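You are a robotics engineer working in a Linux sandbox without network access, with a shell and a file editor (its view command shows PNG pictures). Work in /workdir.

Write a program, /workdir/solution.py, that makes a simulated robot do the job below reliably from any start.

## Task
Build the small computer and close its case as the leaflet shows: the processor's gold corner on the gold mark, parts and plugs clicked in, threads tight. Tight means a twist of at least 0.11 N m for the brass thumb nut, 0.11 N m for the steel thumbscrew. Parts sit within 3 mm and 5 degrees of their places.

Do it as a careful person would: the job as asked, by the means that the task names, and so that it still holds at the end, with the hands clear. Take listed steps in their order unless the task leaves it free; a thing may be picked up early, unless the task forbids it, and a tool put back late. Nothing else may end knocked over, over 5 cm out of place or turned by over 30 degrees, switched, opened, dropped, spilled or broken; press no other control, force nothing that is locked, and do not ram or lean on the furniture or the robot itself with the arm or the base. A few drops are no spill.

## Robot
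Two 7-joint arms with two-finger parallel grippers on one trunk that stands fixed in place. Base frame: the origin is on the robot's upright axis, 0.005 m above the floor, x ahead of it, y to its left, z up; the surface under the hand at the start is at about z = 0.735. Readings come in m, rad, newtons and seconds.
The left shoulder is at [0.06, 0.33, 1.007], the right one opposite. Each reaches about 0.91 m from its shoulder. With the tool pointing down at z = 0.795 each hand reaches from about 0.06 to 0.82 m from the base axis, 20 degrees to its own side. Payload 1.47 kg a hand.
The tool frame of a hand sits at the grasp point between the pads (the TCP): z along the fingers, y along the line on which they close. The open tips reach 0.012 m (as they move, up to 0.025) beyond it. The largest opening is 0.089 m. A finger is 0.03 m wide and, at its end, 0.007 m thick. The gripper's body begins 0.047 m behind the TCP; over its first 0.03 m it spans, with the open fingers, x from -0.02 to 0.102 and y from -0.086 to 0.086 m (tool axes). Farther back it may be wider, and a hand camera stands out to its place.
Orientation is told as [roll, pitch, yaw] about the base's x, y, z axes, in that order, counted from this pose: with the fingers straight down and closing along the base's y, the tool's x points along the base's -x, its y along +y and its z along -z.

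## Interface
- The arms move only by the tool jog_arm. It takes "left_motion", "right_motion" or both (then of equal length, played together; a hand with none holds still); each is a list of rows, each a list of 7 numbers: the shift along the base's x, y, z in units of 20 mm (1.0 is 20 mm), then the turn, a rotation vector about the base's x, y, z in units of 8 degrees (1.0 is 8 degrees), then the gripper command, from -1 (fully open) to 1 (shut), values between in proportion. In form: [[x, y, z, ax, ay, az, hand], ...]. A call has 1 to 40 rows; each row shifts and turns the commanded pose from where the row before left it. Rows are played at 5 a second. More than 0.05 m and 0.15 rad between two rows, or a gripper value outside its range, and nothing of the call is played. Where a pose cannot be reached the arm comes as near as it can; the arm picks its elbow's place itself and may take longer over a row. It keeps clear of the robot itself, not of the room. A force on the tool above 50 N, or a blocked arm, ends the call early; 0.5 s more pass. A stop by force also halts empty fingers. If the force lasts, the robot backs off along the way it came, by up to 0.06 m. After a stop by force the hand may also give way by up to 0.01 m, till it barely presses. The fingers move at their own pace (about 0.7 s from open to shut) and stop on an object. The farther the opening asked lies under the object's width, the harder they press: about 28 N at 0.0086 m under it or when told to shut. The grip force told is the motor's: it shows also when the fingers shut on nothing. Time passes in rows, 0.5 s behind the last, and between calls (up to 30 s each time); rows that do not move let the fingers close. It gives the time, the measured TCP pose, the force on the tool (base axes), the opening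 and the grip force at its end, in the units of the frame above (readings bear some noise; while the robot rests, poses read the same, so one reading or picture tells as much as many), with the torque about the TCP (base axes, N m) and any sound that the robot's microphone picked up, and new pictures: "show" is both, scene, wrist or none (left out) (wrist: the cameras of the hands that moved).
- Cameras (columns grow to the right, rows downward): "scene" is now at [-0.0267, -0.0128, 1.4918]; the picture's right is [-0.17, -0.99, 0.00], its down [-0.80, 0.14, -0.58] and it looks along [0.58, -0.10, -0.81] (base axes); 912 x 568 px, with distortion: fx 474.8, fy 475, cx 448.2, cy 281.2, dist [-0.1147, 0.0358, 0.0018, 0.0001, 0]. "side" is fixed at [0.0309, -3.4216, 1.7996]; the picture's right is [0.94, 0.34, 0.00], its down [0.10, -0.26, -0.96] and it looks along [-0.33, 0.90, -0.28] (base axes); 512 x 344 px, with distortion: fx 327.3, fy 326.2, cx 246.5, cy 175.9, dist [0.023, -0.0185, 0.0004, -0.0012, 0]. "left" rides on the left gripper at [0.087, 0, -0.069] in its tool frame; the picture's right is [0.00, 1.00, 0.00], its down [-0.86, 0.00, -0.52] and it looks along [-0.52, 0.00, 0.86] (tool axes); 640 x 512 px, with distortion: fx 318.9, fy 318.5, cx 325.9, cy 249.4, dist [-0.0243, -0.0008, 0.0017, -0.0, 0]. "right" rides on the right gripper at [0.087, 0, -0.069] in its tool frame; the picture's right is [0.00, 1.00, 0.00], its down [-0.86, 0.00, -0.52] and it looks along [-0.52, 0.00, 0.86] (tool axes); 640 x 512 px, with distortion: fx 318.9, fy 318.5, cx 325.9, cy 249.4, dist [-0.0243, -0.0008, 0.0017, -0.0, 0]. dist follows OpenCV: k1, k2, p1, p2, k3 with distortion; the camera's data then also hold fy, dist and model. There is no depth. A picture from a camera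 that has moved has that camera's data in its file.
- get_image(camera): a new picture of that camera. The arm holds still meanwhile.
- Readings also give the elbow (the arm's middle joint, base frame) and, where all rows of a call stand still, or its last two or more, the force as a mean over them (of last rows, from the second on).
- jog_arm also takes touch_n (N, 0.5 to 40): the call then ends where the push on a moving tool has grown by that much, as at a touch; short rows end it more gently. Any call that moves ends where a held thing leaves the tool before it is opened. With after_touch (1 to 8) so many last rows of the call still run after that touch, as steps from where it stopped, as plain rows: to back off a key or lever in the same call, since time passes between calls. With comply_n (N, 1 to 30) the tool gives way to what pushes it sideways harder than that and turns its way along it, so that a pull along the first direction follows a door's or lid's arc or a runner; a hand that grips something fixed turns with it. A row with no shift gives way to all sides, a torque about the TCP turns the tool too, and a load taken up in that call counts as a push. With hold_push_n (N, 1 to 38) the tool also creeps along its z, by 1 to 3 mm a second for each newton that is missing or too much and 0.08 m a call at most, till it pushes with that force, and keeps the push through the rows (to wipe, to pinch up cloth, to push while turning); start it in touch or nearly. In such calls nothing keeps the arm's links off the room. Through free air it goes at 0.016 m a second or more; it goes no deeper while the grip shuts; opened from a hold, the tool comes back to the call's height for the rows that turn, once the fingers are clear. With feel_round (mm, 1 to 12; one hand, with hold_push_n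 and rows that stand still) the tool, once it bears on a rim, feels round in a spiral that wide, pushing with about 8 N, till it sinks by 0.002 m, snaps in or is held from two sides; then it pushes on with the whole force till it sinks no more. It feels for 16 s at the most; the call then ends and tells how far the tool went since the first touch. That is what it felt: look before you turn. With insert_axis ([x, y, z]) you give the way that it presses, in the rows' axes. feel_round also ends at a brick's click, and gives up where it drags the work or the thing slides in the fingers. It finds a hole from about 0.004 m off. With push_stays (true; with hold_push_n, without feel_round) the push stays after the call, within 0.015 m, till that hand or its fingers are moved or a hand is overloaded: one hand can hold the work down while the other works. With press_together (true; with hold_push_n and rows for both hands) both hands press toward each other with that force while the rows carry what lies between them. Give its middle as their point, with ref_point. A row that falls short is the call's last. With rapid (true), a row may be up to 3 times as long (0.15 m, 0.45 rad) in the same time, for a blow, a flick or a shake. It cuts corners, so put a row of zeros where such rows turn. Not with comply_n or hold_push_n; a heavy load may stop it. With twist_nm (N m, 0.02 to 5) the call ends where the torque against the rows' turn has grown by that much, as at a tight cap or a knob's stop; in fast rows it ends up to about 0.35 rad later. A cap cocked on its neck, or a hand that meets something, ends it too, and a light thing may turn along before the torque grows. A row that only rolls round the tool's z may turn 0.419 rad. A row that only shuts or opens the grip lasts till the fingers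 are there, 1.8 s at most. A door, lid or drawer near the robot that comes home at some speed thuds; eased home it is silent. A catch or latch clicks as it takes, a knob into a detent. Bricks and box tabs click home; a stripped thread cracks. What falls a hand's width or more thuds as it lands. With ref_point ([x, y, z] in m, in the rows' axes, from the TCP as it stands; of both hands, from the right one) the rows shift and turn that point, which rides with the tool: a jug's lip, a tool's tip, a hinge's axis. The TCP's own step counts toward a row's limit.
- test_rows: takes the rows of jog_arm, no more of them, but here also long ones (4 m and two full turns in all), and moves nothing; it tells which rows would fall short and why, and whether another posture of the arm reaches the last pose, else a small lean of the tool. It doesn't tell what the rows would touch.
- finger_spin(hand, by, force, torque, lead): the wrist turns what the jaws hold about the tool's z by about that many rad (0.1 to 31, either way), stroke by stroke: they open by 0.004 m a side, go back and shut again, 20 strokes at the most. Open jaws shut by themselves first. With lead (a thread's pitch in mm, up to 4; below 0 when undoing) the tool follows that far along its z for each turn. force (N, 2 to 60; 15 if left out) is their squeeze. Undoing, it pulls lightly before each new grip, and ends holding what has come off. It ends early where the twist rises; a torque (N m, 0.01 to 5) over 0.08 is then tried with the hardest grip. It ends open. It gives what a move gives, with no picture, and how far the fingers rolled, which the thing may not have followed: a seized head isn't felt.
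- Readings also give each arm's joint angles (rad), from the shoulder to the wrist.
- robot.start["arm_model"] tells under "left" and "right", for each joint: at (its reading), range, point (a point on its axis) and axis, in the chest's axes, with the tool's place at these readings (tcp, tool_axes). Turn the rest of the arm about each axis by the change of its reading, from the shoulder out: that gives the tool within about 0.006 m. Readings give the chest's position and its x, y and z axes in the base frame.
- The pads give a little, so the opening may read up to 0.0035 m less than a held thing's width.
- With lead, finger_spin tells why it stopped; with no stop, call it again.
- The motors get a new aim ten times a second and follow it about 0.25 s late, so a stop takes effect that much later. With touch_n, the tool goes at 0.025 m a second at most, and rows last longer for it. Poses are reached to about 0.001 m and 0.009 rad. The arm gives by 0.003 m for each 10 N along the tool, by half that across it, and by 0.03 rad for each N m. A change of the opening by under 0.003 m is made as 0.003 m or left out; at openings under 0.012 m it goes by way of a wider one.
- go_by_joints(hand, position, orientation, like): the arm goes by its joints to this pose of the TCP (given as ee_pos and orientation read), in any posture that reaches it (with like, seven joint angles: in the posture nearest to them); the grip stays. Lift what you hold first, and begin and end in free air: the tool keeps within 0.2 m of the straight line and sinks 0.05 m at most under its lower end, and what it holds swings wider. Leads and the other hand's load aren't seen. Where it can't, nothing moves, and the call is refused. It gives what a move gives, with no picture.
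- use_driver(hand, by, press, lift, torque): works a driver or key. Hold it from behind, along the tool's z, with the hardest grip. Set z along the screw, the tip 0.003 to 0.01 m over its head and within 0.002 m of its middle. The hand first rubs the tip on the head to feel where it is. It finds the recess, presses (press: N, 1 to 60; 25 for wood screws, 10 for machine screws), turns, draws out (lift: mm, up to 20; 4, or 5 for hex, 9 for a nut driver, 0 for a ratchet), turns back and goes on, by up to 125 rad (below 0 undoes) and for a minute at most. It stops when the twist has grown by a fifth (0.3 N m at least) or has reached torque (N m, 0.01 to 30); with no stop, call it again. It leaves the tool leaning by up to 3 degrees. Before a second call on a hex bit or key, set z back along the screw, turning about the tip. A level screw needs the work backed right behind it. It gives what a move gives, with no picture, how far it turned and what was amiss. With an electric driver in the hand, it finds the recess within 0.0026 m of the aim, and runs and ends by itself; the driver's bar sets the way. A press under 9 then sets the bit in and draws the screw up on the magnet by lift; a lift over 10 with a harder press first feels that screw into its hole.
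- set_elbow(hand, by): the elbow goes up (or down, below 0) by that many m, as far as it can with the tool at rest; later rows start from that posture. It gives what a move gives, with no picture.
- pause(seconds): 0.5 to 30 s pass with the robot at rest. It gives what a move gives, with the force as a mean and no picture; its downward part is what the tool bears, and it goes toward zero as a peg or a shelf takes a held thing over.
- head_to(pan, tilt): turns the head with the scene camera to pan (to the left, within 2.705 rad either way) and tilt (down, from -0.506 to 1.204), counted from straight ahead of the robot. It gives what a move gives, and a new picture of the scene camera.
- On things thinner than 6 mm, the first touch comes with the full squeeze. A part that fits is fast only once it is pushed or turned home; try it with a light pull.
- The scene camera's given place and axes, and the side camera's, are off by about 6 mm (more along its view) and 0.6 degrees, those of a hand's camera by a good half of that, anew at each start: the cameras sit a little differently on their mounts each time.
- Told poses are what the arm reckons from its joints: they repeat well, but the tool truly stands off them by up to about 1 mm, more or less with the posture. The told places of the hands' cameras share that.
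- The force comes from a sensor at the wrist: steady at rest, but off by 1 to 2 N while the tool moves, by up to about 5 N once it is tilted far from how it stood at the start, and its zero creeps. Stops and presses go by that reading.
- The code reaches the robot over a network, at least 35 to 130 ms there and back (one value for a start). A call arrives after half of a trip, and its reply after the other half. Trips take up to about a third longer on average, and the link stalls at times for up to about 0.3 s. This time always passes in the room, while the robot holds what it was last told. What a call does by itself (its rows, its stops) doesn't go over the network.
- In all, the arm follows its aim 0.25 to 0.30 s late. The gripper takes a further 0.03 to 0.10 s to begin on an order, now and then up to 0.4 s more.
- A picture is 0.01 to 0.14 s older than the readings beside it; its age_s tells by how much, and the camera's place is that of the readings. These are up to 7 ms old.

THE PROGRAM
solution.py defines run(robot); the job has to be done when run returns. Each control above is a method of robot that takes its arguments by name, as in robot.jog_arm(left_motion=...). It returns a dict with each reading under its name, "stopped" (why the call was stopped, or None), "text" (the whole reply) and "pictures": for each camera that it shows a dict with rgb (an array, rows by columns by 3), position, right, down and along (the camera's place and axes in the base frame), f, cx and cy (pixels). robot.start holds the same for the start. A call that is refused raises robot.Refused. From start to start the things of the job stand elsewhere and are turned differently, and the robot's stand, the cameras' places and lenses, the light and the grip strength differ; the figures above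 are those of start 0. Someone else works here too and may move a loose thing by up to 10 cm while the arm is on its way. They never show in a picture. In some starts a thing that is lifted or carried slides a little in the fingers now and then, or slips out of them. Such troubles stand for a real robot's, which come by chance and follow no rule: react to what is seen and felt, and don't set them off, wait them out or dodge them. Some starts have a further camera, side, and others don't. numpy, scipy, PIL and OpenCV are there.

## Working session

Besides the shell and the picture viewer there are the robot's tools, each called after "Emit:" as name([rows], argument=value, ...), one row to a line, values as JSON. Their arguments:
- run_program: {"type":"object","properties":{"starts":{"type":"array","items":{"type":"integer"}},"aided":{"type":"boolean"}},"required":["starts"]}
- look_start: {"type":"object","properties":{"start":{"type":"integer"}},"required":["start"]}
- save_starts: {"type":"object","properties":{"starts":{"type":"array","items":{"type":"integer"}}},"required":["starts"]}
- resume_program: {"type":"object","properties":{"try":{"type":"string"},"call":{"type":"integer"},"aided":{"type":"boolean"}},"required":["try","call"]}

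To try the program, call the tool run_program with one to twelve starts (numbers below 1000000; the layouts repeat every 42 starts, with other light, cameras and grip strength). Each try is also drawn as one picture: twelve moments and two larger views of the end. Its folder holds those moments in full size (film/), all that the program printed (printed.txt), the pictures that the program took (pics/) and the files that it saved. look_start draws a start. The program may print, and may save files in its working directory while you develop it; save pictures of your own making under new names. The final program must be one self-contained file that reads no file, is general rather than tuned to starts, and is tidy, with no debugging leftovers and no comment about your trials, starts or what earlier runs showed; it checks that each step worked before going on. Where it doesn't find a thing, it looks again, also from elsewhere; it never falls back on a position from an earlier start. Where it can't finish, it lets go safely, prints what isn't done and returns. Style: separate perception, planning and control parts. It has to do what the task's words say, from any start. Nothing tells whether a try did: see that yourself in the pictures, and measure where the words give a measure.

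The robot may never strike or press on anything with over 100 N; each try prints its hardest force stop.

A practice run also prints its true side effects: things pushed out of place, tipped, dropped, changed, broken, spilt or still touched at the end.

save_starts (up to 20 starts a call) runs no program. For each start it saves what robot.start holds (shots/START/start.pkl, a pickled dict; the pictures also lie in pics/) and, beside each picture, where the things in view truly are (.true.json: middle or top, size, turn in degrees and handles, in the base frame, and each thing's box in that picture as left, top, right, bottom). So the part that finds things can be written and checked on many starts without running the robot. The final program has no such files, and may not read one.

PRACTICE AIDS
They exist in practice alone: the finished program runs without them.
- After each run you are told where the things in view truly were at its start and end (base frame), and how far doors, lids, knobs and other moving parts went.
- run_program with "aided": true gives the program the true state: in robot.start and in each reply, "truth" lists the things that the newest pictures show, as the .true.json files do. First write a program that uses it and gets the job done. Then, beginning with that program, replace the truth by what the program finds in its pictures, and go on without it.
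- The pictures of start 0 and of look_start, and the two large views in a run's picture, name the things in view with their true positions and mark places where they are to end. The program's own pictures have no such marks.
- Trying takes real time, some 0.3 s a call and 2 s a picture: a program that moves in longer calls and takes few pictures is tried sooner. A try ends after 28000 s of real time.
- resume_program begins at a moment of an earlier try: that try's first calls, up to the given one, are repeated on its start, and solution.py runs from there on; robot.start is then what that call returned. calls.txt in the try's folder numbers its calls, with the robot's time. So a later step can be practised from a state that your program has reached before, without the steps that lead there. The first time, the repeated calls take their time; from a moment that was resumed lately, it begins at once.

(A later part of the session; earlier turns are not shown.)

```bash
cd /workdir && cat src/r_hand.py src/t_job.py src/e_detect.py
```

```text
# ======================================================================================
# Control: the hands, and the skills built from their moves
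# ======================================================================================

TOOL_DOWN = pose(np.diag([-1.0, 1.0, -1.0]))


class Failed(Exception):
    """A step did not work out."""


class Refusal(Failed):
    """The robot would not make a move."""


class Stuck(Exception):
    """A hand cannot get free, so the arms must not move any more."""


class Hand:
    """One arm with its gripper and camera. Both hands share the robot's latest readings."""

    def __init__(self, robot, side, readings):
        self.robot, self.side, self.readings = robot, side, readings
        chest = pose(Rotation.from_matrix(np.array(readings["chest axes"]).T).as_matrix(), readings["chest position"])
        self.kinematics = Kinematics(robot.start["arm_model"][side], chest)
        self.mount, self.error = np.eye(4), np.eye(4)
        self.aim, self.opening = self.T, self.width
        self.part, self.grip, self.fumbles = None, None, 0
        self.clicked, self.trail = False, collections.deque(maxlen=8)

    def _reading(self, name):
        return np.array(self.readings[f"{self.side}_{name}"], float)

    @property
    def T(self):
        told = pose(Rotation.from_euler("xyz", self._reading("orientation")).as_matrix(), self._reading("ee_pos"))
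        return self.error @ told @ TOOL_DOWN

    @property
    def joints(self):
        return self._reading("joint angles")

    @property
    def force(self):
        return self._reading("force")

    @property
    def width(self):
        return float(np.clip(self._reading("width"), 0, WIDEST))

    @property
    def load(self):
        """The box round the held part, in the tool's frame."""
        return self.part.bounds.at(inverse(self.grip.T)) if self.part else None

    @property
    def placed(self):
        return gripper_shape(self.width + bool(self.part) * MM).at(self.T)

    def correct(self, change):
        """Takes in by how much the tool truly stands off its reading; that holds until the arm swings elsewhere."""
        self.error, self.aim = rigid(change @ self.error), rigid(change @ self.aim)
        if self.part:
            self.part.T = self.T @ inverse(self.grip.T)

    def _call(self, control, aim=None, **arguments):
        """Runs a control. The robot goes on from `aim`, or from where the tool is if the call ended early."""
        try:
            reply = getattr(self.robot, control)(**arguments)
        except self.robot.Refused as refusal:
            log("REFUSED", self.side, control, self.joints, {k: np.array(v) for k, v in arguments.items()}, self.readings["left_joint angles"], self.readings["right_joint angles"])  #DEV
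            raise Refusal(f"the robot refused a move: {refusal}") from refusal
        self.readings.update(reply)
        reply["short"] = bool(reply["stopped"]) or any("out of reach" in name for name in reply)
        self.aim = self.T if aim is None or reply["short"] else aim
        if self.part:
            self.part.T = self.T @ inverse(self.grip.T)
        heard = str(reply.get("heard"))
        self.clicked = heard.rfind("snap") > heard.rfind("pop") or self.clicked and "pop" not in heard
        log_call(self, control, aim, arguments, reply)  #DEV
        if self.part and self.width < max(0.5 * MM, self.grip.width - 6 * MM):
            self.part.astray, self.part.fall, self.part = True, self.T[:3, 3], None
            raise Failed("it slipped out of the fingers")
        return reply

    def jog(self, targets, pace=0.2, rest=1, **options):
        """Moves straight through the poses at a pace in m/s, then rests for some rows."""
        grip, rows, before = float(np.clip(1 - self.opening / (WIDEST / 2), -1, 1)), [], self.aim
        for T in targets:
            step = step_between(before, T)
            count = int(np.ceil(max(np.linalg.norm(step[:3]) / (0.2 * pace), np.linalg.norm(step[3:]) / 0.12, 1e-6)))
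            rows += [[*(step / count / np.repeat((0.02, 8 * DEG), 3)).tolist(), grip]] * count
            before = T
        rows += [[0.0] * 6 + [grip]] * rest
        for first in range(0, len(rows), 40):
            reply = self._call("jog_arm", before, **{f"{self.side}_motion": rows[first:first + 40]}, **options)
            if reply["short"]:
                break
        return reply

    def glide(self, *targets, **options):
        """Moves straight through free air."""
        if self.jog(targets, **options)["short"]:
            raise Failed(f"the {self.side} hand was stopped on its way")

    def swing(self, *route, halvings=4):
        """Goes through postures by the joints. With a load the robot refuses some wide swings; those are made in halves."""
        for joints in route:
            self.correct(inverse(self.error))
            start, T = self.joints, self.kinematics.forward(joints)[0][0]
            orientation = Rotation.from_matrix((T @ TOOL_DOWN)[:3, :3]).as_euler("xyz")
            try:
                if self._call("go_by_joints", T, hand=self.side, position=T[:3, 3].tolist(),
                              orientation=orientation.tolist(), like=joints.tolist())["short"]:
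                    raise Failed(f"the {self.side} arm was stopped on its way")
                self.trail.append(start)
            except Refusal:
                if not halvings:
                    raise
                self.swing((start + joints) / 2, joints, halvings=halvings - 1)

    def touch(self, step, force, pace):
        """Goes on by a step, up to a touch; tells whether there was one."""
        return self.jog([shift(*step) @ self.aim], pace, touch_n=force)["short"]

    def loaded(self, T, force):
        """The aim at which the springy arm stands at a pose with that much more force on the tool."""
        return stepped(T, -self.kinematics.give(self.joints) @ force)

    def wiggle(self, T, radius):
        """Circles round a pose, out to a radius and back, while pressing down lightly."""
        ways = [min(1, 3 * share, 3 - 3 * share) * bearing(1080 * share) for share in np.linspace(0, 1, 25)]
        self.jog([self.loaded(shift(*radius * way) @ T, 3.5 * Z - 1.5 * way) for way in ways], rest=2)

    def bear_down(self, force, zero):
        """Presses straight down with about that force."""
        self.jog([self.loaded(self.aim, force * Z + zero - self.force)], pace=0.02, rest=2)

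    def ease(self):
        """Takes all force off without moving."""
        self.jog([self.T], pace=0.04, rest=2)

    def set_opening(self, opening):
        if abs(opening - self.opening) > MM:
            self.opening = opening
            self.jog([])

    def let_go(self, opening):
        self.part = None
        self.set_opening(opening)

    def look(self, partner):
        picture = self.robot.get_image(camera=self.side)["pictures"][self.side]
        view = View(picture, self.mount, Shape.join([self.placed, partner.placed]))
        view.told = self.error @ view.told
        save_view(view, self)  #DEV
        return view
ATTEMPTS = 10


def persist(skill, *arguments):
    """Tries a skill until it works; if it never does, the last failure stands."""
    for attempts_left in reversed(range(ATTEMPTS)):
        try:
            return skill(*arguments)
        except Failed:
            log("FAILED", traceback.format_exc(0).strip())  #DEV
            if not attempts_left:
                raise


def run(robot):
    builder = Builder(robot)
    try:
        try:
            persist(builder.survey)
            for part in builder.scene.parts:
                persist(builder.install, part)
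        except Failed as failure:
            print(f"Gave up, as {failure}.")
        persist(builder.stand_clear)
    except (Failed, Stuck) as failure:
        print(f"The hands stay where they are, as {failure}.")
    missing = [part.name for part in builder.scene.parts if not part.seated]
    print(f"Not done: {', '.join(missing)}." if missing else "The computer is built and its case is closed.")
def likeness(rgb, colour):
    """How well pixels agree with a colour (0 to 1), allowing for shade and a colour cast."""
    apart = np.log((np.asarray(rgb, np.float32) + 15) / (np.asarray(colour, np.float32) + 15))
    shade = apart @ LUMA
    leeway = (0.04 + 0.4 * np.var(np.log(np.add(colour, 15)), -1)).astype(np.float32)
    return np.exp(-((apart * apart) @ LUMA - shade * shade) / leeway - ((shade + 0.15) / 0.75) ** 2)


def kinship(rgb, shape):
    """How much more pixels look like a shape than like the bench."""
    return np.max([likeness(rgb, colour) for colour in np.unique(shape.colour[shape.hard], axis=0)], 0) - likeness(rgb, BENCH_BLUE)


def colour_agreement(placed, views, scenery):
    """How well the pictures show a placed shape's colours where it should be in sight."""
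    random = np.random.default_rng(0)
    volume = np.prod(placed.half + MM, 1)
    solids = random.choice(len(placed), 80, p=volume / volume.sum())
    points = placed.centre[solids] + np.einsum("nij,nj->ni", placed.R[solids], placed.half[solids] * random.uniform(-0.8, 0.8, (80, 3)))
    agreement = [np.zeros(1)]
    for view in views:
        index, pixels = Shape.join([placed, scenery, view.blinds]).cast(view.eye, unit(points - view.eye))[1], view.project(points)
        seen = view.shows(pixels) & (index >= 0) & (index < len(placed))
        if seen.any():
            agreement.append(likeness(view.sample(pixels[None, seen])[0], placed.colour[index[seen]]))
    return np.concatenate(agreement).mean()


def clearest_views(views, placed, scenery, count=4):
    """The views that show the most of a placed shape."""
    corners = placed.bounds().corners()
    points = 0.6 * corners + 0.4 * corners.mean(0)

    def worth(view):
        depth = np.linalg.norm(points - view.eye, axis=1)
        free = Shape.join([scenery, view.blinds]).cast(view.eye, unit(points - view.eye))[0] > depth - 0.01
        return np.mean(free * view.shows(view.project(points)) / depth)

    ranked = sorted(((worth(view), i) for i, view in enumerate(views)), reverse=True)
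    return [views[i] for value, i in ranked[:count] if value > 0]


def colour_spots(shape, radius, grid, views, hiding, count):
    """The points of an even, level grid at which a round patch of a shape's colours stands out most from the bench."""
    total, weight = np.zeros((2, *grid.shape[:2]))
    for view in views:
        clear = np.ones(view.rgb.shape[:2], np.uint8)
        for corners in Shape.join([view.blinds, hiding]).corners().reshape(-1, 8, 3):
            if np.mean(apply(inverse(view.T), corners)[:, 2]) > 0.012:
                cv2.fillConvexPoly(clear, cv2.convexHull(view.project(corners).astype(np.int32)), 0)
        pixels = view.project(grid).astype(np.float32)
        seen = cv2.remap(cv2.erode(clear, np.ones((3, 3))), pixels, None, cv2.INTER_NEAREST) > 0
        rgb, steep = cv2.remap(view.rgb, pixels, None, cv2.INTER_LINEAR)[seen], unit(view.eye - grid[seen])[:, 2] ** 8
        total[seen] += steep * kinship(rgb, shape)
        weight[seen] += steep
    cells = radius / np.linalg.norm(grid[0, 1] - grid[0, 0])
    value, seen = total / (weight + 1e-6), (weight > 1e-4).astype(float)
    around = ndimage.uniform_filter(value, int(6 * cells)) / (ndimage.uniform_filter(seen, int(6 * cells)) + 1e-6)
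    score = ndimage.gaussian_filter((value - around) * seen, 0.6 * cells, mode="constant")
    is_peak = (score == ndimage.maximum_filter(score, int(3 * cells))) & (score > 0.05)
    log("  spots", [((p[:2] * 1e3).astype(int).tolist(), round(s, 2)) for s, p in sorted(zip(score[is_peak], grid[is_peak]), key=lambda a: -a[0])[:count]])  #DEV
    return grid[is_peak][np.argsort(-score[is_peak])[:count]]


def edge_field(rgb, shape, blur):
    """For each pixel: the doubled direction across the edge there, and the way toward a shape's colours."""
    logs = np.log(rgb.astype(np.float32) + 15)
    dx, dy = (cv2.Sobel(logs, cv2.CV_32F, *order, scale=1 / 8) for order in ((1, 0), (0, 1)))
    xx, yy, xy = (cv2.GaussianBlur(product @ LUMA, (0, 0), 0.6) for product in (dx * dx, dy * dy, dx * dy))
    energy = xx + yy + 0.06 ** 2
    directions = np.dstack([(xx - yy) / energy, 2 * xy / energy, *np.gradient(4 * kinship(rgb, shape))[::-1]]).astype(np.float32)
    return cv2.GaussianBlur(directions, (0, 0), blur) - cv2.GaussianBlur(directions, (0, 0), 4 * blur)


def sweep(shape, guess, reach, leeway, views, scenery):
    """The best score and pose among all level shifts (up to reach) and turns (up to leeway degrees) of a shape."""
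    placed = shape.at(guess)
    middle, radius = placed.bounds().centre[0], np.linalg.norm(placed.bounds().half[0, :2])
    chosen = clearest_views(views, placed, scenery, 4 if radius > 0.1 else 2)
    pixel = min((np.linalg.norm(view.eye - middle) / view.K[0, 0] for view in chosen), default=MM)
    step = max(1.5 * pixel, reach / 25, min(radius / 15, 0.003))
    ticks = np.linspace(-reach, reach, 1 + 2 * int(np.ceil(reach / step)))
    offsets, placed = np.array([(x, y, 0) for x in ticks for y in ticks]), placed[placed.radius > radius / 25]
    fields, best = [], (0.0, guess)
    for view in chosen:
        around = np.maximum(view.project(middle + Shape.CORNERS * (placed.bounds().radius[0] + reach + 5 * step)), 0).astype(int)
        window = np.s_[around[:, 1].min():around[:, 1].max() + 9, around[:, 0].min():around[:, 0].max() + 9]
        fields.append(np.zeros((*view.rgb.shape[:2], 4), np.float32))
        fields[-1][window] = edge_field(view.rgb[window], shape, 0.4 * step / pixel)
    for heading in np.arange(15 - leeway, leeway, 30) * DEG:
        turned = shift(*middle) @ turn(Z * heading) @ shift(*-middle)
        edges = [Edges(view, placed.at(turned), scenery, 2 + 0.15 * radius / pixel) for view in chosen]
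        edges = [(e, field) for e, field in zip(edges, fields) if len(e.points)]
        count = int(np.ceil(30 * DEG * radius / step / 1.2))
        for angle in ((np.arange(count) + 0.5) / count - 0.5) * 30 * DEG:
            further, score = shift(*middle) @ turn(Z * angle) @ shift(*-middle), np.zeros(len(offsets))
            for e, field in edges:
                pixels = e.view.project(offsets[:, None] + apply(further, e.points)).astype(np.float32)
                across = np.arctan2(e.normal[:, 1], e.normal[:, 0]) - angle
                expected = np.c_[e.weight * np.cos(2 * across), e.weight * np.sin(2 * across),
                                 e.inward * np.cos(across), e.inward * np.sin(across)].astype(np.float32)
                score += cv2.remap(field, pixels, None, cv2.INTER_LINEAR).reshape(len(offsets), -1) @ expected.ravel()
            score /= 20 + sum(e.weight.sum() for e, _ in edges)
            if score.max() > best[0]:
                best = score.max(), shift(*offsets[score.argmax()]) @ further @ turned @ guess
    return sweep(shape, best[1], 0.025, 15, views, scenery) if reach > 0.08 else best


def fan_likeness(T, view, scenery):
    """How well a view shows the fan's four struts and its seven twisted blades where a pose has them."""
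    eye = apply(inverse(T), view.eye) / MM - 30 * Z
    side = np.sign(eye[0])
    angle, radius = np.meshgrid(np.linspace(0, 2 * np.pi, 112, endpoint=False), np.arange(14.5, 27, 1.5))
    face = np.dstack([np.full_like(angle, 12.5 * side), radius * np.cos(angle), radius * np.sin(angle)])
    points = apply(T, (face + 30 * Z) * MM)
    solid = Shape.join([FAN.at(T), scenery, view.blinds]).cast(view.eye, unit(points - view.eye).reshape(-1, 3))[1].reshape(angle.shape)
    seen = (solid > 0) & (solid < len(FAN)) & view.shows(view.project(points))
    x, y, z = (eye + np.multiply.outer((np.linspace(-9, 7.5, 12) - eye[0]) / (12.5 * side - eye[0]), face - eye)).transpose(3, 1, 2, 0)
    out = np.hypot(y, z) - 20
    clear = seen & (out.min(2) > -7) & (np.abs(face[..., 1:]).min(2) > 3.5)
    if clear.sum() < 50:
        return 0.0
    red, _, blue = np.log(view.sample(view.project(points)) + 15).transpose(2, 0, 1)
    struts = np.mean(((red - ndimage.uniform_filter1d(red, 16, axis=1, mode="wrap") - 0.3) * seen)[:, ::28]) * side
    swirl = np.unwrap(np.arctan2(z, y)) / DEG - 1.4 - (2.37 - 0.059 * out + 0.024 * x) * x + (1.11 + 0.168 * out) * out
    on_blade = np.any((np.diff(swirl // (360 / 7)) != 0) & (out[..., 1:] < 7.2), 2)[clear]
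    tint = (blue - red)[clear] - (blue - red)[clear].mean()
    return unit(eye)[0] ** 2 * (struts + on_blade @ np.tanh(tint / (tint.std() + 0.01)) / seen.size)


def surface_colours(shape, T, places, view, scenery):
    """The logarithms of the colours at some places (mm) on a shape, weighted by nearness; zeros unless the view shows them all."""
    points = apply(T, np.array(places) * MM)
    depth, pixels = np.linalg.norm(points - view.eye, axis=1), view.project(points)
    free = Shape.join([shape.at(T), scenery, view.blinds]).cast(view.eye, unit(points - view.eye))[0] > depth - 0.002
    return np.log(view.sample(pixels[None])[0] + 15) / depth.mean() if np.all(free & view.shows(pixels)) else 0 * points


def gold_likeness(T, view, scenery):
    """How much yellower than the rest of the processor's lid a view is where a pose has its gold corner."""
    red, green, blue = surface_colours(PROCESSOR, T, [(-16, 16, 4.8), (-13, 16, 4.8), (-16, 13, 4.8), (0, 15, 4.8)], view, scenery).T
    yellow = (red + green) / 2 - blue
    return max(0, yellow[:3].mean() - yellow[3] - 0.4)


def notch_likeness(T, view, scenery):
    """How much darker than on the other side a view shows a memory module's contacts where a pose has their notch."""
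    red = surface_colours(MEMORY, T, [(x, 0, 2.2) for x in (6.5, 7.7, 8.9, -6.5, -7.7, -8.9)], view, scenery)[:, 0]
    return red[3:].min() - red[:3].min()


def fin_likeness(T, view, scenery):
    """How many more of the heat sink's edges than by chance a view shows where a pose has them."""
    fit = fit_shape(HEAT_SINK, T, freedom(T, 0.5, 0.5), [view], scenery, 3, 0)
    return fit.count * (fit.support - 0.28)


MARKINGS = {FAN: (FAN_TURNS, fan_likeness), PROCESSOR: (turns(4), gold_likeness), MEMORY: (turns(2), notch_likeness),
            HEAT_SINK: ([face @ side for face in turns(2, X, 9.85) for side in turns(4)[:2]], fin_likeness)}
```

```bash
cd /workdir && cat src/c2_parts.py src/d_vision.py
```

```text
@dataclass(eq=False)
class Grip:
    """A pose of the tool in a part's frame, the part's width between the pads, and the side that the tool slants in from."""
    T: np.ndarray
    width: float
    cost: float = 0.0
    slant: tuple = (0, 0, 0)

    def backed(self, distance):
        return shift(*distance * unit(self.slant - self.T[:3, 2])) @ self.T


@dataclass(eq=False)
class Thing:
    name: str
    shape: Shape
    tilts: tuple = ((0, 0),)     # for each face that it can lie on: the degrees by which it is tipped about x, then y
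    twins: tuple = (np.eye(4),)  # the turns that leave it looking the same
    T: np.ndarray = None

    def __post_init__(self):
        self.bounds = self.shape.bounds()
        self.middle, self.size = self.bounds.centre[0], self.bounds.radius[0]
        self.rests = [self.tipped(*tilt) for tilt in self.tilts]
        self.misses = []  # the poses at which the fingers did not get hold of it

    @property
    def placed(self):
        return self.shape.at(self.T)

    def tipped(self, about_x, about_y):
        """The pose in which it touches a level, with its middle over the origin."""
        T = turn(Y * about_y * DEG) @ turn(X * about_x * DEG) @ shift(*-self.middle)
        return shift(z=-self.shape.at(T).corners()[:, 2].min()) @ T

    def slant(self, T, poses):
        """By how much a pose is tipped against the nearest of some others."""
        return np.arccos(min(1, np.max(np.array(poses)[:, 2, :3] @ np.array(self.twins)[:, :3, :3] @ T[2, :3])))

    def leanings(self):
        """A spread of the poses that it can take only by leaning on something."""
        poses = list(self.rests)
        for T in itertools.starmap(self.tipped, itertools.product(range(0, 180, 10), range(0, 360, 10))):
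            if self.slant(T, poses) > 26 * DEG:
                poses.append(T)
        return poses[len(self.rests):]


@dataclass(eq=False)
class Part(Thing):
    seat: np.ndarray = None      # where it belongs, in the case's frame
    depth: float = 0.0           # how far above its seat it meets the rim
    drop: float = 0.0            # how far above its seat the fingers may have to let it go
    rest: float = 0.0            # how far above its seat it rests until it is clicked in or screwed down
    most: float = 42             # the hardest push that is tried for its click, in newtons
    pitch: float = 0.0           # of its thread, in mm
    grips: tuple = ()            # grips that can seat it
    spare_grips: tuple = ()      # grips that can only lift it
    presses: tuple = ()          # ways of setting the finger tips on its top
    home: tuple = None           # the name of the thing that holds it, and its pose there
    origin: tuple = None         # the home that it was taken from, and may have slipped back into
    meeting: np.ndarray = None   # for a plug on its lead: where it changes hands, in the case's frame
    detour: tuple = None         # for a plug: by how many mm its way bends, to clear the case and keep the lead slack
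    astray: bool = False         # whether it has left the place where it was last seen
    fall: np.ndarray = None      # where it was lost, if it may lie on other things there
    engaged: bool = False        # whether it was found to be on its thread already
    seated: bool = False

    @property
    def clicks(self):
        return self.rest > 0 and not self.pitch


def pinch(tips, along, closing, width, cost=0.0, slant=(0, 0, 0)):
    """The two grips, one for each side of the camera, that put the finger tips at a point (mm)."""
    tcp = np.array(tips) * MM - along * tip_reach(width * MM)
    return [Grip(facing(along, side * np.cross(closing, along), tcp), width * MM, cost, slant) for side in (1, -1)]


def top_pinch(tips, closing, width, slant=(0, 0, 0)):
    """Grips from straight above, and leaning ones that let the arm reach further."""
    ways = [(-Z, 0)] + [(unit(side * np.cross(closing, Z) - Z), 0.4) for side in (-0.4, 0.4)]
    return [grip for along, cost in ways for grip in pinch(tips + (8 + 3 * cost) * Z + 8 * along, along, closing, width, cost, slant)]


def turns(count, axis=Z, height=0):
    return [shift_mm(z=height) @ turn(axis * 2 * np.pi * k / count) @ shift_mm(z=-height) for k in range(count)]


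FAN_TURNS = [face @ side for face in turns(2) for side in turns(4, X, 30)]


def parts_in_order():
    """The parts in the order of the leaflet."""
    upright, overturned, on_sides = (0, 0), (180, 0), ((90, 0), (-90, 0))
    processor = Part("processor", PROCESSOR, (upright, overturned), seat=shift_mm(-2.8, 54, 21.7), depth=3.2 * MM, drop=2.4 * MM,
                     grips=[grip for z, cost in ((2, 0), (3.6, 4)) for closing in (Y, X) for grip in pinch((0, 0, z), -Z, closing, 38, cost)],
                     home=("tray", shift_mm(z=16)))
    cooler = Part("cooler", COOLER, (upright, overturned, (90, 0)), seat=shift_mm(-3, 53.8, 27), depth=12.2 * MM, twins=turns(2),
                  grips=top_pinch(24 * Z, Y, 58) + pinch((0, 0, 24), -Z, X, 58, 0.3))
    nuts = [Part(f"{name} thumb nut", NUT, ((0, 82.7), overturned), seat=shift_mm(x, y, 29.7), depth=10.9 * MM, rest=5 * MM, pitch=0.7,
                 twins=turns(12), grips=pinch((0, 0, 39.5), -Z, Y, 18) + pinch((6.5, 0, 43), -bearing(180, 15), Y, 18, 1),
                 spare_grips=pinch((3, 0, 18), X, Y, 8) + pinch((2.5, 0, 2), bearing(0, 97.3), Y, 8, 0.3) + pinch((5, 0, 52), X, Y, 18, 0.3))
            for name, (x, y) in zip(("rear", "front"), STUD_PLACES)]
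    cell = Part("clock cell", CELL, ((0, 90),), seat=shift_mm(-86, 77, 15.5), depth=8.2 * MM, rest=3.5 * MM, most=27, twins=turns(2),
                grips=pinch((0, 0, 11.5), -Z, X, 3.2) + pinch((0, 0, 15), -Z, X, 3.2, 1), home=("tray", shift_mm(0, -57, 4)))
    sink = Part("heat sink", HEAT_SINK, (upright, overturned, (90, 0), (0, 90)), seat=shift_mm(-60, 130, 17), depth=3.3 * MM, rest=1.5 * MM,
                twins=turns(2), presses=pinch((0, 0, 19.7), -Z, X, 0),
                grips=[grip for aside in (0, 12) for way in (Y, X) for grip in pinch(8 * Z + aside * np.cross(way, Z), -Z, way, 32, aside / 6)])
    memory = [Part(f"{name} memory module", MEMORY, on_sides, seat=shift_mm(-2.7, y + 0.5, 15.3), depth=18.2 * MM, rest=3.7 * MM,
                   grips=top_pinch(19 * Z, Y, 6.8), presses=pinch((0, 0, 34), -Z, X, 0) + pinch((0, 0, 34), -Z, Y, 0),
                   home=("card holder", shift_mm(0, place, 4.5)))
              for name, y, place in (("left", 2, 25), ("right", -22, 63))]
    cards = [Part(name, shape, on_sides, seat=shift_mm(62, y, 16), depth=8.3 * MM, rest=1.5 * MM, grips=pinch((-2, 0, 48), -Z, Y, 1.6),
                  presses=pinch((-2, 0, 64.3), -Z, X, 0), home=("card holder", shift_mm(0, place, 4.5)))
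             for name, shape, y, place in (("sound card", SOUND_CARD, 111, -60), ("network card", NETWORK_CARD, 151, -14))]
    fan = Part("case fan", FAN, ((0, -90), upright), seat=shift_mm(99, 28, 50), depth=24 * MM, rest=1.5 * MM,
               grips=[grip for x, z, lean in ((-13, 45, 5), (-11, 43, 17), (-9, 42, 30))
                      for grip in pinch((x, 0, z), -bearing(180, lean), Y, 60, lean / 60)],
               spare_grips=[Grip(way @ grip.T, grip.width) for way in FAN_TURNS for grip in pinch((-2, 0, 24), -X, Y, 60)],
               presses=pinch((-4, 0, 60), -Z, Y, 0) + pinch((-3, 0, 61), -bearing(180, 10), X, 0))
    plugs = [Part(name, shape, on_sides, seat=shift_mm(x, y, 17.3), depth=9.4 * MM, rest=3.7 * MM, grips=grips, spare_grips=spare_grips,
                  presses=pinch((-20.5, 0, 29.3), -Z, Y, 0), home=("case", shift_mm(place, -159, height) @ turn(X * -90 * DEG)),
                  meeting=shift_mm(0.85 * x - 3, -115, 67) @ turn(X * -55 * DEG), detour=(12, 0, 1) if x < 0 else (3, 0, 6))
             for name, shape, x, y, place, height, grips, spare_grips in (
                 ("data plug", DATA_PLUG, -60, -50, 6.5, 49.3, top_pinch((-10, 0, 19), Y, 8.3, -0.7 * X), pinch((0, 2.2, 0), Y, X, 15.7)),
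                 ("power plug", POWER_PLUG, 22.2, -48.6, 57, 50.7, pinch((-4, 0, 14), -Z, Y, 10.6, 0, -0.7 * X), pinch((31, 3.3, 14.6), Y, Z, 29.3)))]
    disks = [Part(f"{name} disk", DISK, ((0, 90),), seat=shift_mm(x, y, 11.8), depth=36.2 * MM, rest=1.5 * MM, twins=turns(2),
                  grips=top_pinch(78 * Z, X, 7), presses=pinch((0, 0, 100), -Z, Y, 0), home=("disk holder", shift_mm(place, 0, 5)))
             for name, (x, y), place in zip(("rear", "middle", "front"), BAY_PLACES, (-40, 0, 40))]
    hood = Part("hood", HOOD, seat=shift_mm(0, 0.5, 5), depth=118 * MM, grips=top_pinch((-10, 0, 128), X, 17.4))
    screws = [Part(f"{name} thumbscrew", SCREW, ((0, 90), (0, 59), overturned), seat=shift_mm(x, y, 115), depth=8.3 * MM, rest=3.9 * MM,
                   pitch=0.8, twins=turns(12),
                   grips=[grip for x, z, lean, cost in ((0, 13.5, 0, 0), (0, 17.3, 0, 0.2), (0, 18.5, 0, 0.8), (6.5, 18, 26, 1), (6.5, 20.5, 26, 1.5))
                          for grip in pinch((x, 0, z), -bearing(180, lean), Y, 18, cost)],
                   spare_grips=pinch((6, 0, 0.3), X, Y, 18) + pinch((4, 0, 26), X, Y, 18) + pinch((0, 0, 7), Z, Y, 3.5)
                   + pinch((4, 0, -8.7), X, Y, 3.5) + pinch((10, 0, 20), bearing(0, 121), Y, 18))
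              for name, (x, y) in zip(("left", "right"), SCREW_PLACES)]
    return [processor, cooler, *nuts, cell, sink, *memory, *cards, fan, *plugs, *disks, hood, *screws]
# ======================================================================================
# Perception: pictures, and fitting shapes to the edges in them
# ======================================================================================

LUMA = np.array([0.3, 0.5, 0.2], np.float32)


class View:
    """A picture of a hand's camera. `mount` is that camera's calibrated error, shared by its views."""

    def __init__(self, picture, mount, blinds):
        self.rgb = np.ascontiguousarray(picture["rgb"], np.uint8)
        axes = np.array([picture["right"], picture["down"], picture["along"]]).T
        self.told = pose(Rotation.from_matrix(axes).as_matrix(), picture["position"])
        self.K = np.array([[picture["f"], 0, picture["cx"]], [0, picture.get("fy", picture["f"]), picture["cy"]], [0, 0, 1]])
        self.dist = np.array(picture.get("dist", np.zeros(5)), float)
        self.mount, self.blinds = mount, blinds
        self.touch = None  # where the finger tips were, if they touched the board meanwhile

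    @classmethod
    def imagined(cls, T):
        """A blank view from a camera pose, for telling what would be in sight."""
        blank = dict(zip(("right", "down", "along", "position"), T[:3].T), rgb=np.zeros((512, 640, 3), np.uint8), f=320, cx=320, cy=256)
        return cls(blank, np.eye(4), FLOOR[:0])

    @property
    def T(self):
        return self.told @ self.mount

    @property
    def eye(self):
        return self.T[:3, 3]

    def correct(self, change):
        self.told, self.blinds = change @ self.told, self.blinds.at(change)

    def project(self, points):
        local = apply(inverse(self.T), points)
        x, y = np.moveaxis(np.clip(local[..., :2] / np.maximum(local[..., 2:], 1e-4), -1.6, 1.6), -1, 0)
        k1, k2, p1, p2 = self.dist[:4]
        r2 = x * x + y * y
        bulge = 1 + k1 * r2 + k2 * r2 * r2
        return np.stack([self.K[0, 0] * (x * bulge + 2 * p1 * x * y + p2 * (r2 + 2 * x * x)) + self.K[0, 2],
                         self.K[1, 1] * (y * bulge + p1 * (r2 + 2 * y * y) + 2 * p2 * x * y) + self.K[1, 2]], -1)

    def shows(self, pixels, border=3):
        return np.all((pixels >= border) & (pixels < np.array(self.rgb.shape[1::-1]) - 1 - border), -1)

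    def sample(self, pixels):
        """Colours at a two-dimensional array of pixels."""
        low, high = np.maximum(pixels.min((0, 1)) - 3, 0).astype(int), (pixels.max((0, 1)) + 4).astype(int)
        smooth = cv2.GaussianBlur(self.rgb[low[1]:high[1], low[0]:high[0]].astype(np.float32), (0, 0), 0.6)
        return cv2.remap(smooth, (pixels - low).astype(np.float32), None, cv2.INTER_LINEAR, borderMode=cv2.BORDER_REPLICATE)


class Edges:
    """The edges of a placed shape that one view shows, with the change of colour expected across each."""
    STEP = 0.5

    def __init__(self, view, shape, scenery, spacing):
        eye, focal = view.eye, view.K[0, 0]
        points, tangents, owners = shape.outline(eye, spacing / focal)
        keep = view.shows(view.project(points)) & (np.abs(np.sum(unit(points - eye) * tangents, 1)) < 0.95)
        points, tangents, owners = points[keep], tangents[keep], owners[keep]
        depth = np.linalg.norm(points - eye, axis=1)
        rays = unit(points - eye)
        across = unit(np.cross(rays, tangents))
        world = Shape.join([shape, scenery, view.blinds])
        distance, index, normal = (a.reshape(2, len(points), *a.shape[1:]) for a in
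                                   world.cast(eye, np.concatenate([rays + s * across / focal for s in (-0.2, 0.2)])))
        colour = world.colour[index] * (0.62 + 0.38 * normal[..., 2:])
        contrast = 2 * (colour[1] - colour[0]) / (colour.sum(0) + 40) * (index.min(0) >= 0)[:, None]
        keep = ((distance.min(0) > depth * (1 - 3 / focal)) & (index == owners).any(0)
                & ((np.abs(contrast).max(1) > 0.15) | (np.sum(normal[0] * normal[1], 1) < 0.5)))
        self.view, self.points, self.owners, self.contrast = view, points[keep], owners[keep], contrast[keep]
        self.inward = np.diff((index[:, keep] < len(shape)).astype(int), axis=0)[0]
        self.pixels = view.project(self.points)
        self.along = unit(view.project(self.points + tangents[keep] * 1e-4) - self.pixels)
        self.normal = self.along[:, ::-1] * (1, -1)
        gain = np.sum((view.project(self.points + across[keep] * 1e-4) - self.pixels) * self.normal, 1) / 1e-4
        self.normal *= np.sign(gain)[:, None]
        self.pull = across[keep] * np.abs(gain)[:, None]
        self.weight = np.clip(np.abs(self.contrast).max(1) / 0.6, 0.35, 1)

    def jacobian(self, T):
        """Pixels that each edge moves across itself for a shift and turn of the shape in its own frame."""
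        pull = self.pull @ T[:3, :3]
        return np.c_[pull, np.cross(apply(inverse(T), self.points), pull)]

    def response(self, reach):
        """How much the picture looks like each edge at offsets of up to `reach` pixels across it."""
        count = int(reach / self.STEP) + 1
        if not len(self.points):
            return np.zeros((0, 2 * count - 1), np.float32)
        line = self.pixels[:, None] + self.normal[:, None] * (np.arange(-count, count + 1) * self.STEP)[:, None]
        profile = self.view.sample(np.concatenate([line + s * self.along[:, None] for s in (-1, 0, 1)], 1))
        profile = profile.reshape(len(line), 3, -1, 3).mean(1)
        slope = (profile[:, 2:] - profile[:, :-2]) / (profile.mean(1, keepdims=True) + 20)
        light, expected = slope @ LUMA, self.contrast @ LUMA
        light = np.where(np.abs(expected)[:, None] > 0.55, np.maximum(light * np.sign(expected)[:, None], 0), 0.7 * np.abs(light))
        tint = self.contrast - self.contrast.mean(1, keepdims=True)
        tint /= np.maximum(np.linalg.norm(tint, axis=1, keepdims=True), 0.25)
        return np.maximum(light + np.einsum("nsc,nc->ns", slope, tint), 0).astype(np.float32)


def twisted(T, twist):
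    return rigid(T @ pose(turn(twist[3:])[:3, :3], twist[:3]))


def twist_between(A, B):
    D = inverse(A) @ B
    return np.r_[D[:3, 3], rotvec_of(D)]


def freedom(T, shifts, turns, frame=None):
    """How far a pose may be off (mm along, degrees about a frame's axes), as twists in its own frame."""
    local = inverse(T) @ (shift(*T[:3, 3]) if frame is None else frame)
    axes, origin = local[:3, :3].T, local[:3, 3]
    twists = np.block([[axes, np.zeros((3, 3))], [np.cross(origin, axes), axes]])
    sizes = np.r_[np.broadcast_to(shifts, 3) * MM, np.broadcast_to(turns, 3) * DEG]
    return (twists * sizes[:, None])[sizes > 0]


def peaks(response):
    """Offsets (pixels) and strengths (0 to 1) of the local maxima in rows of edge responses."""
    before, here, after = response[:, :-2], response[:, 1:-1], response[:, 2:]
    is_peak = (here > before) & (here >= after)
    nudge = np.clip((after - before) / (2 * np.maximum(2 * here - before - after, 1e-6)), -0.5, 0.5)
    offsets = (np.arange(here.shape[1]) - here.shape[1] // 2 + nudge) * Edges.STEP
    return offsets, is_peak * here ** 2 / (here ** 2 + 0.05 ** 2)


@dataclass
class Fit:
    """A fitted pose; support is the share of the expected edges that the pictures show in place."""
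    T: np.ndarray
    support: float = 0.0
    count: int = 0
    covariance: np.ndarray = None
    colour: float = 0.0
    doubts: int = 0

    @property
    def merit(self):
        return self.support * (0.3 + self.colour) * min(1, self.count / 80) * 0.85 ** self.doubts


def search_edges(edges, T, free, tries):
    """The offsets (in units of the freedom, up to two) at which the edges best meet the pictures."""
    J = np.concatenate([e.jacobian(T) for e in edges]) @ free.T
    weight = np.concatenate([e.weight for e in edges])
    sway = np.sqrt(np.mean(J ** 2, 0))
    reach = float(np.clip(2.2 * np.linalg.norm(J, axis=1).max(), 4, 45))
    response = np.concatenate([e.response(reach) for e in edges])
    thin = slice(None, None, 1 + len(J) // 400)
    J, weight, response = J[thin].astype(np.float32), weight[thin].astype(np.float32), response[thin]
    response = response / (response + 0.08)
    response -= 0.6 * ndimage.uniform_filter1d(response, 17, axis=1)
    rows, random = np.arange(len(J)) * response.shape[1], np.random.default_rng(0)
    offsets = np.vstack([np.zeros(len(free)), random.uniform(-2, 2, (2500, len(free)))])
    mesh = (np.prod(np.maximum(4 * sway, 1)) / len(offsets)) ** (1 / max(1, np.sum(4 * sway > 1)))
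    for blur in (max(mesh, 1), max(mesh / 2, 0.7), max(mesh / 4, 0.4)):
        table = ndimage.maximum_filter1d(response, 1 + 2 * int(blur), axis=1).ravel()
        cells = np.clip(offsets.astype(np.float32) @ J.T / Edges.STEP + response.shape[1] / 2, 0, response.shape[1] - 1)
        ranked, best = offsets[np.argsort(-(table[cells.astype(np.int32) + rows] @ weight))[:200]], []
        while len(ranked) and len(best) < 6:
            best.append(ranked[0])
            ranked = ranked[np.linalg.norm((ranked - ranked[0]) * sway, axis=1) > max(1.2, blur)]
        scatter = random.normal(size=(150 * len(best), len(free))) * np.minimum(0.7 * blur / (sway + 1e-6), 0.7)
        offsets = np.vstack([best, np.clip(np.repeat(best, 150, 0) + scatter, -2.3, 2.3)])
    return best[:tries]


def settle_edges(edges, T, free, offset, reach):
    """Robust least squares from an offset: the step to take, the support and the step's covariance."""
    J = np.concatenate([e.jacobian(T) for e in edges]) @ free.T
    weight = np.concatenate([e.weight for e in edges])
    places, strength = peaks(np.concatenate([e.response(reach) for e in edges]))
    step, rows = np.zeros(len(free)), np.arange(len(J))
    for width in np.geomspace(reach / 2.5, 0.6, 6):
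        pull = strength / (1 + ((places - (J @ step)[:, None]) / width) ** 2) ** 2
        nearest = pull.argmax(1)
        weighted = J.T * (pull[rows, nearest] * weight) * 2
        information = weighted @ J + np.eye(len(free))
        step = np.linalg.solve(information, weighted @ places[rows, nearest] - offset)
    met = strength * np.exp(-((places - (J @ step)[:, None]) / 0.9) ** 4)
    return step, met.max(1) @ weight / weight.sum(), np.linalg.inv(information)


def fit_shape(shape, guess, free, views, scenery, spacing=4.0, tries=1):
    """The pose near a guess, within the given freedom, at which the shape's edges meet the pictures."""
    def edges_at(offset):
        T = twisted(guess, offset @ free)
        edges = [Edges(view, shape.at(T), scenery, spacing) for view in views]
        return T, edges, sum(len(e.points) for e in edges)

    best = Fit(guess)
    T, edges, count = edges_at(np.zeros(len(free)))
    if count < 10:
        return best
    for offset in search_edges(edges, T, free, tries) if tries else [np.zeros(len(free))]:
        for reach in (5, 3):
            T, edges, count = edges_at(offset)
            if count < 10:
                break
            step, support, covariance = settle_edges(edges, T, free, offset, reach)
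            offset = offset + step
        else:
            if support > best.support:
                best = Fit(twisted(guess, offset @ free), support, count, free.T @ covariance @ free)
    return best
```

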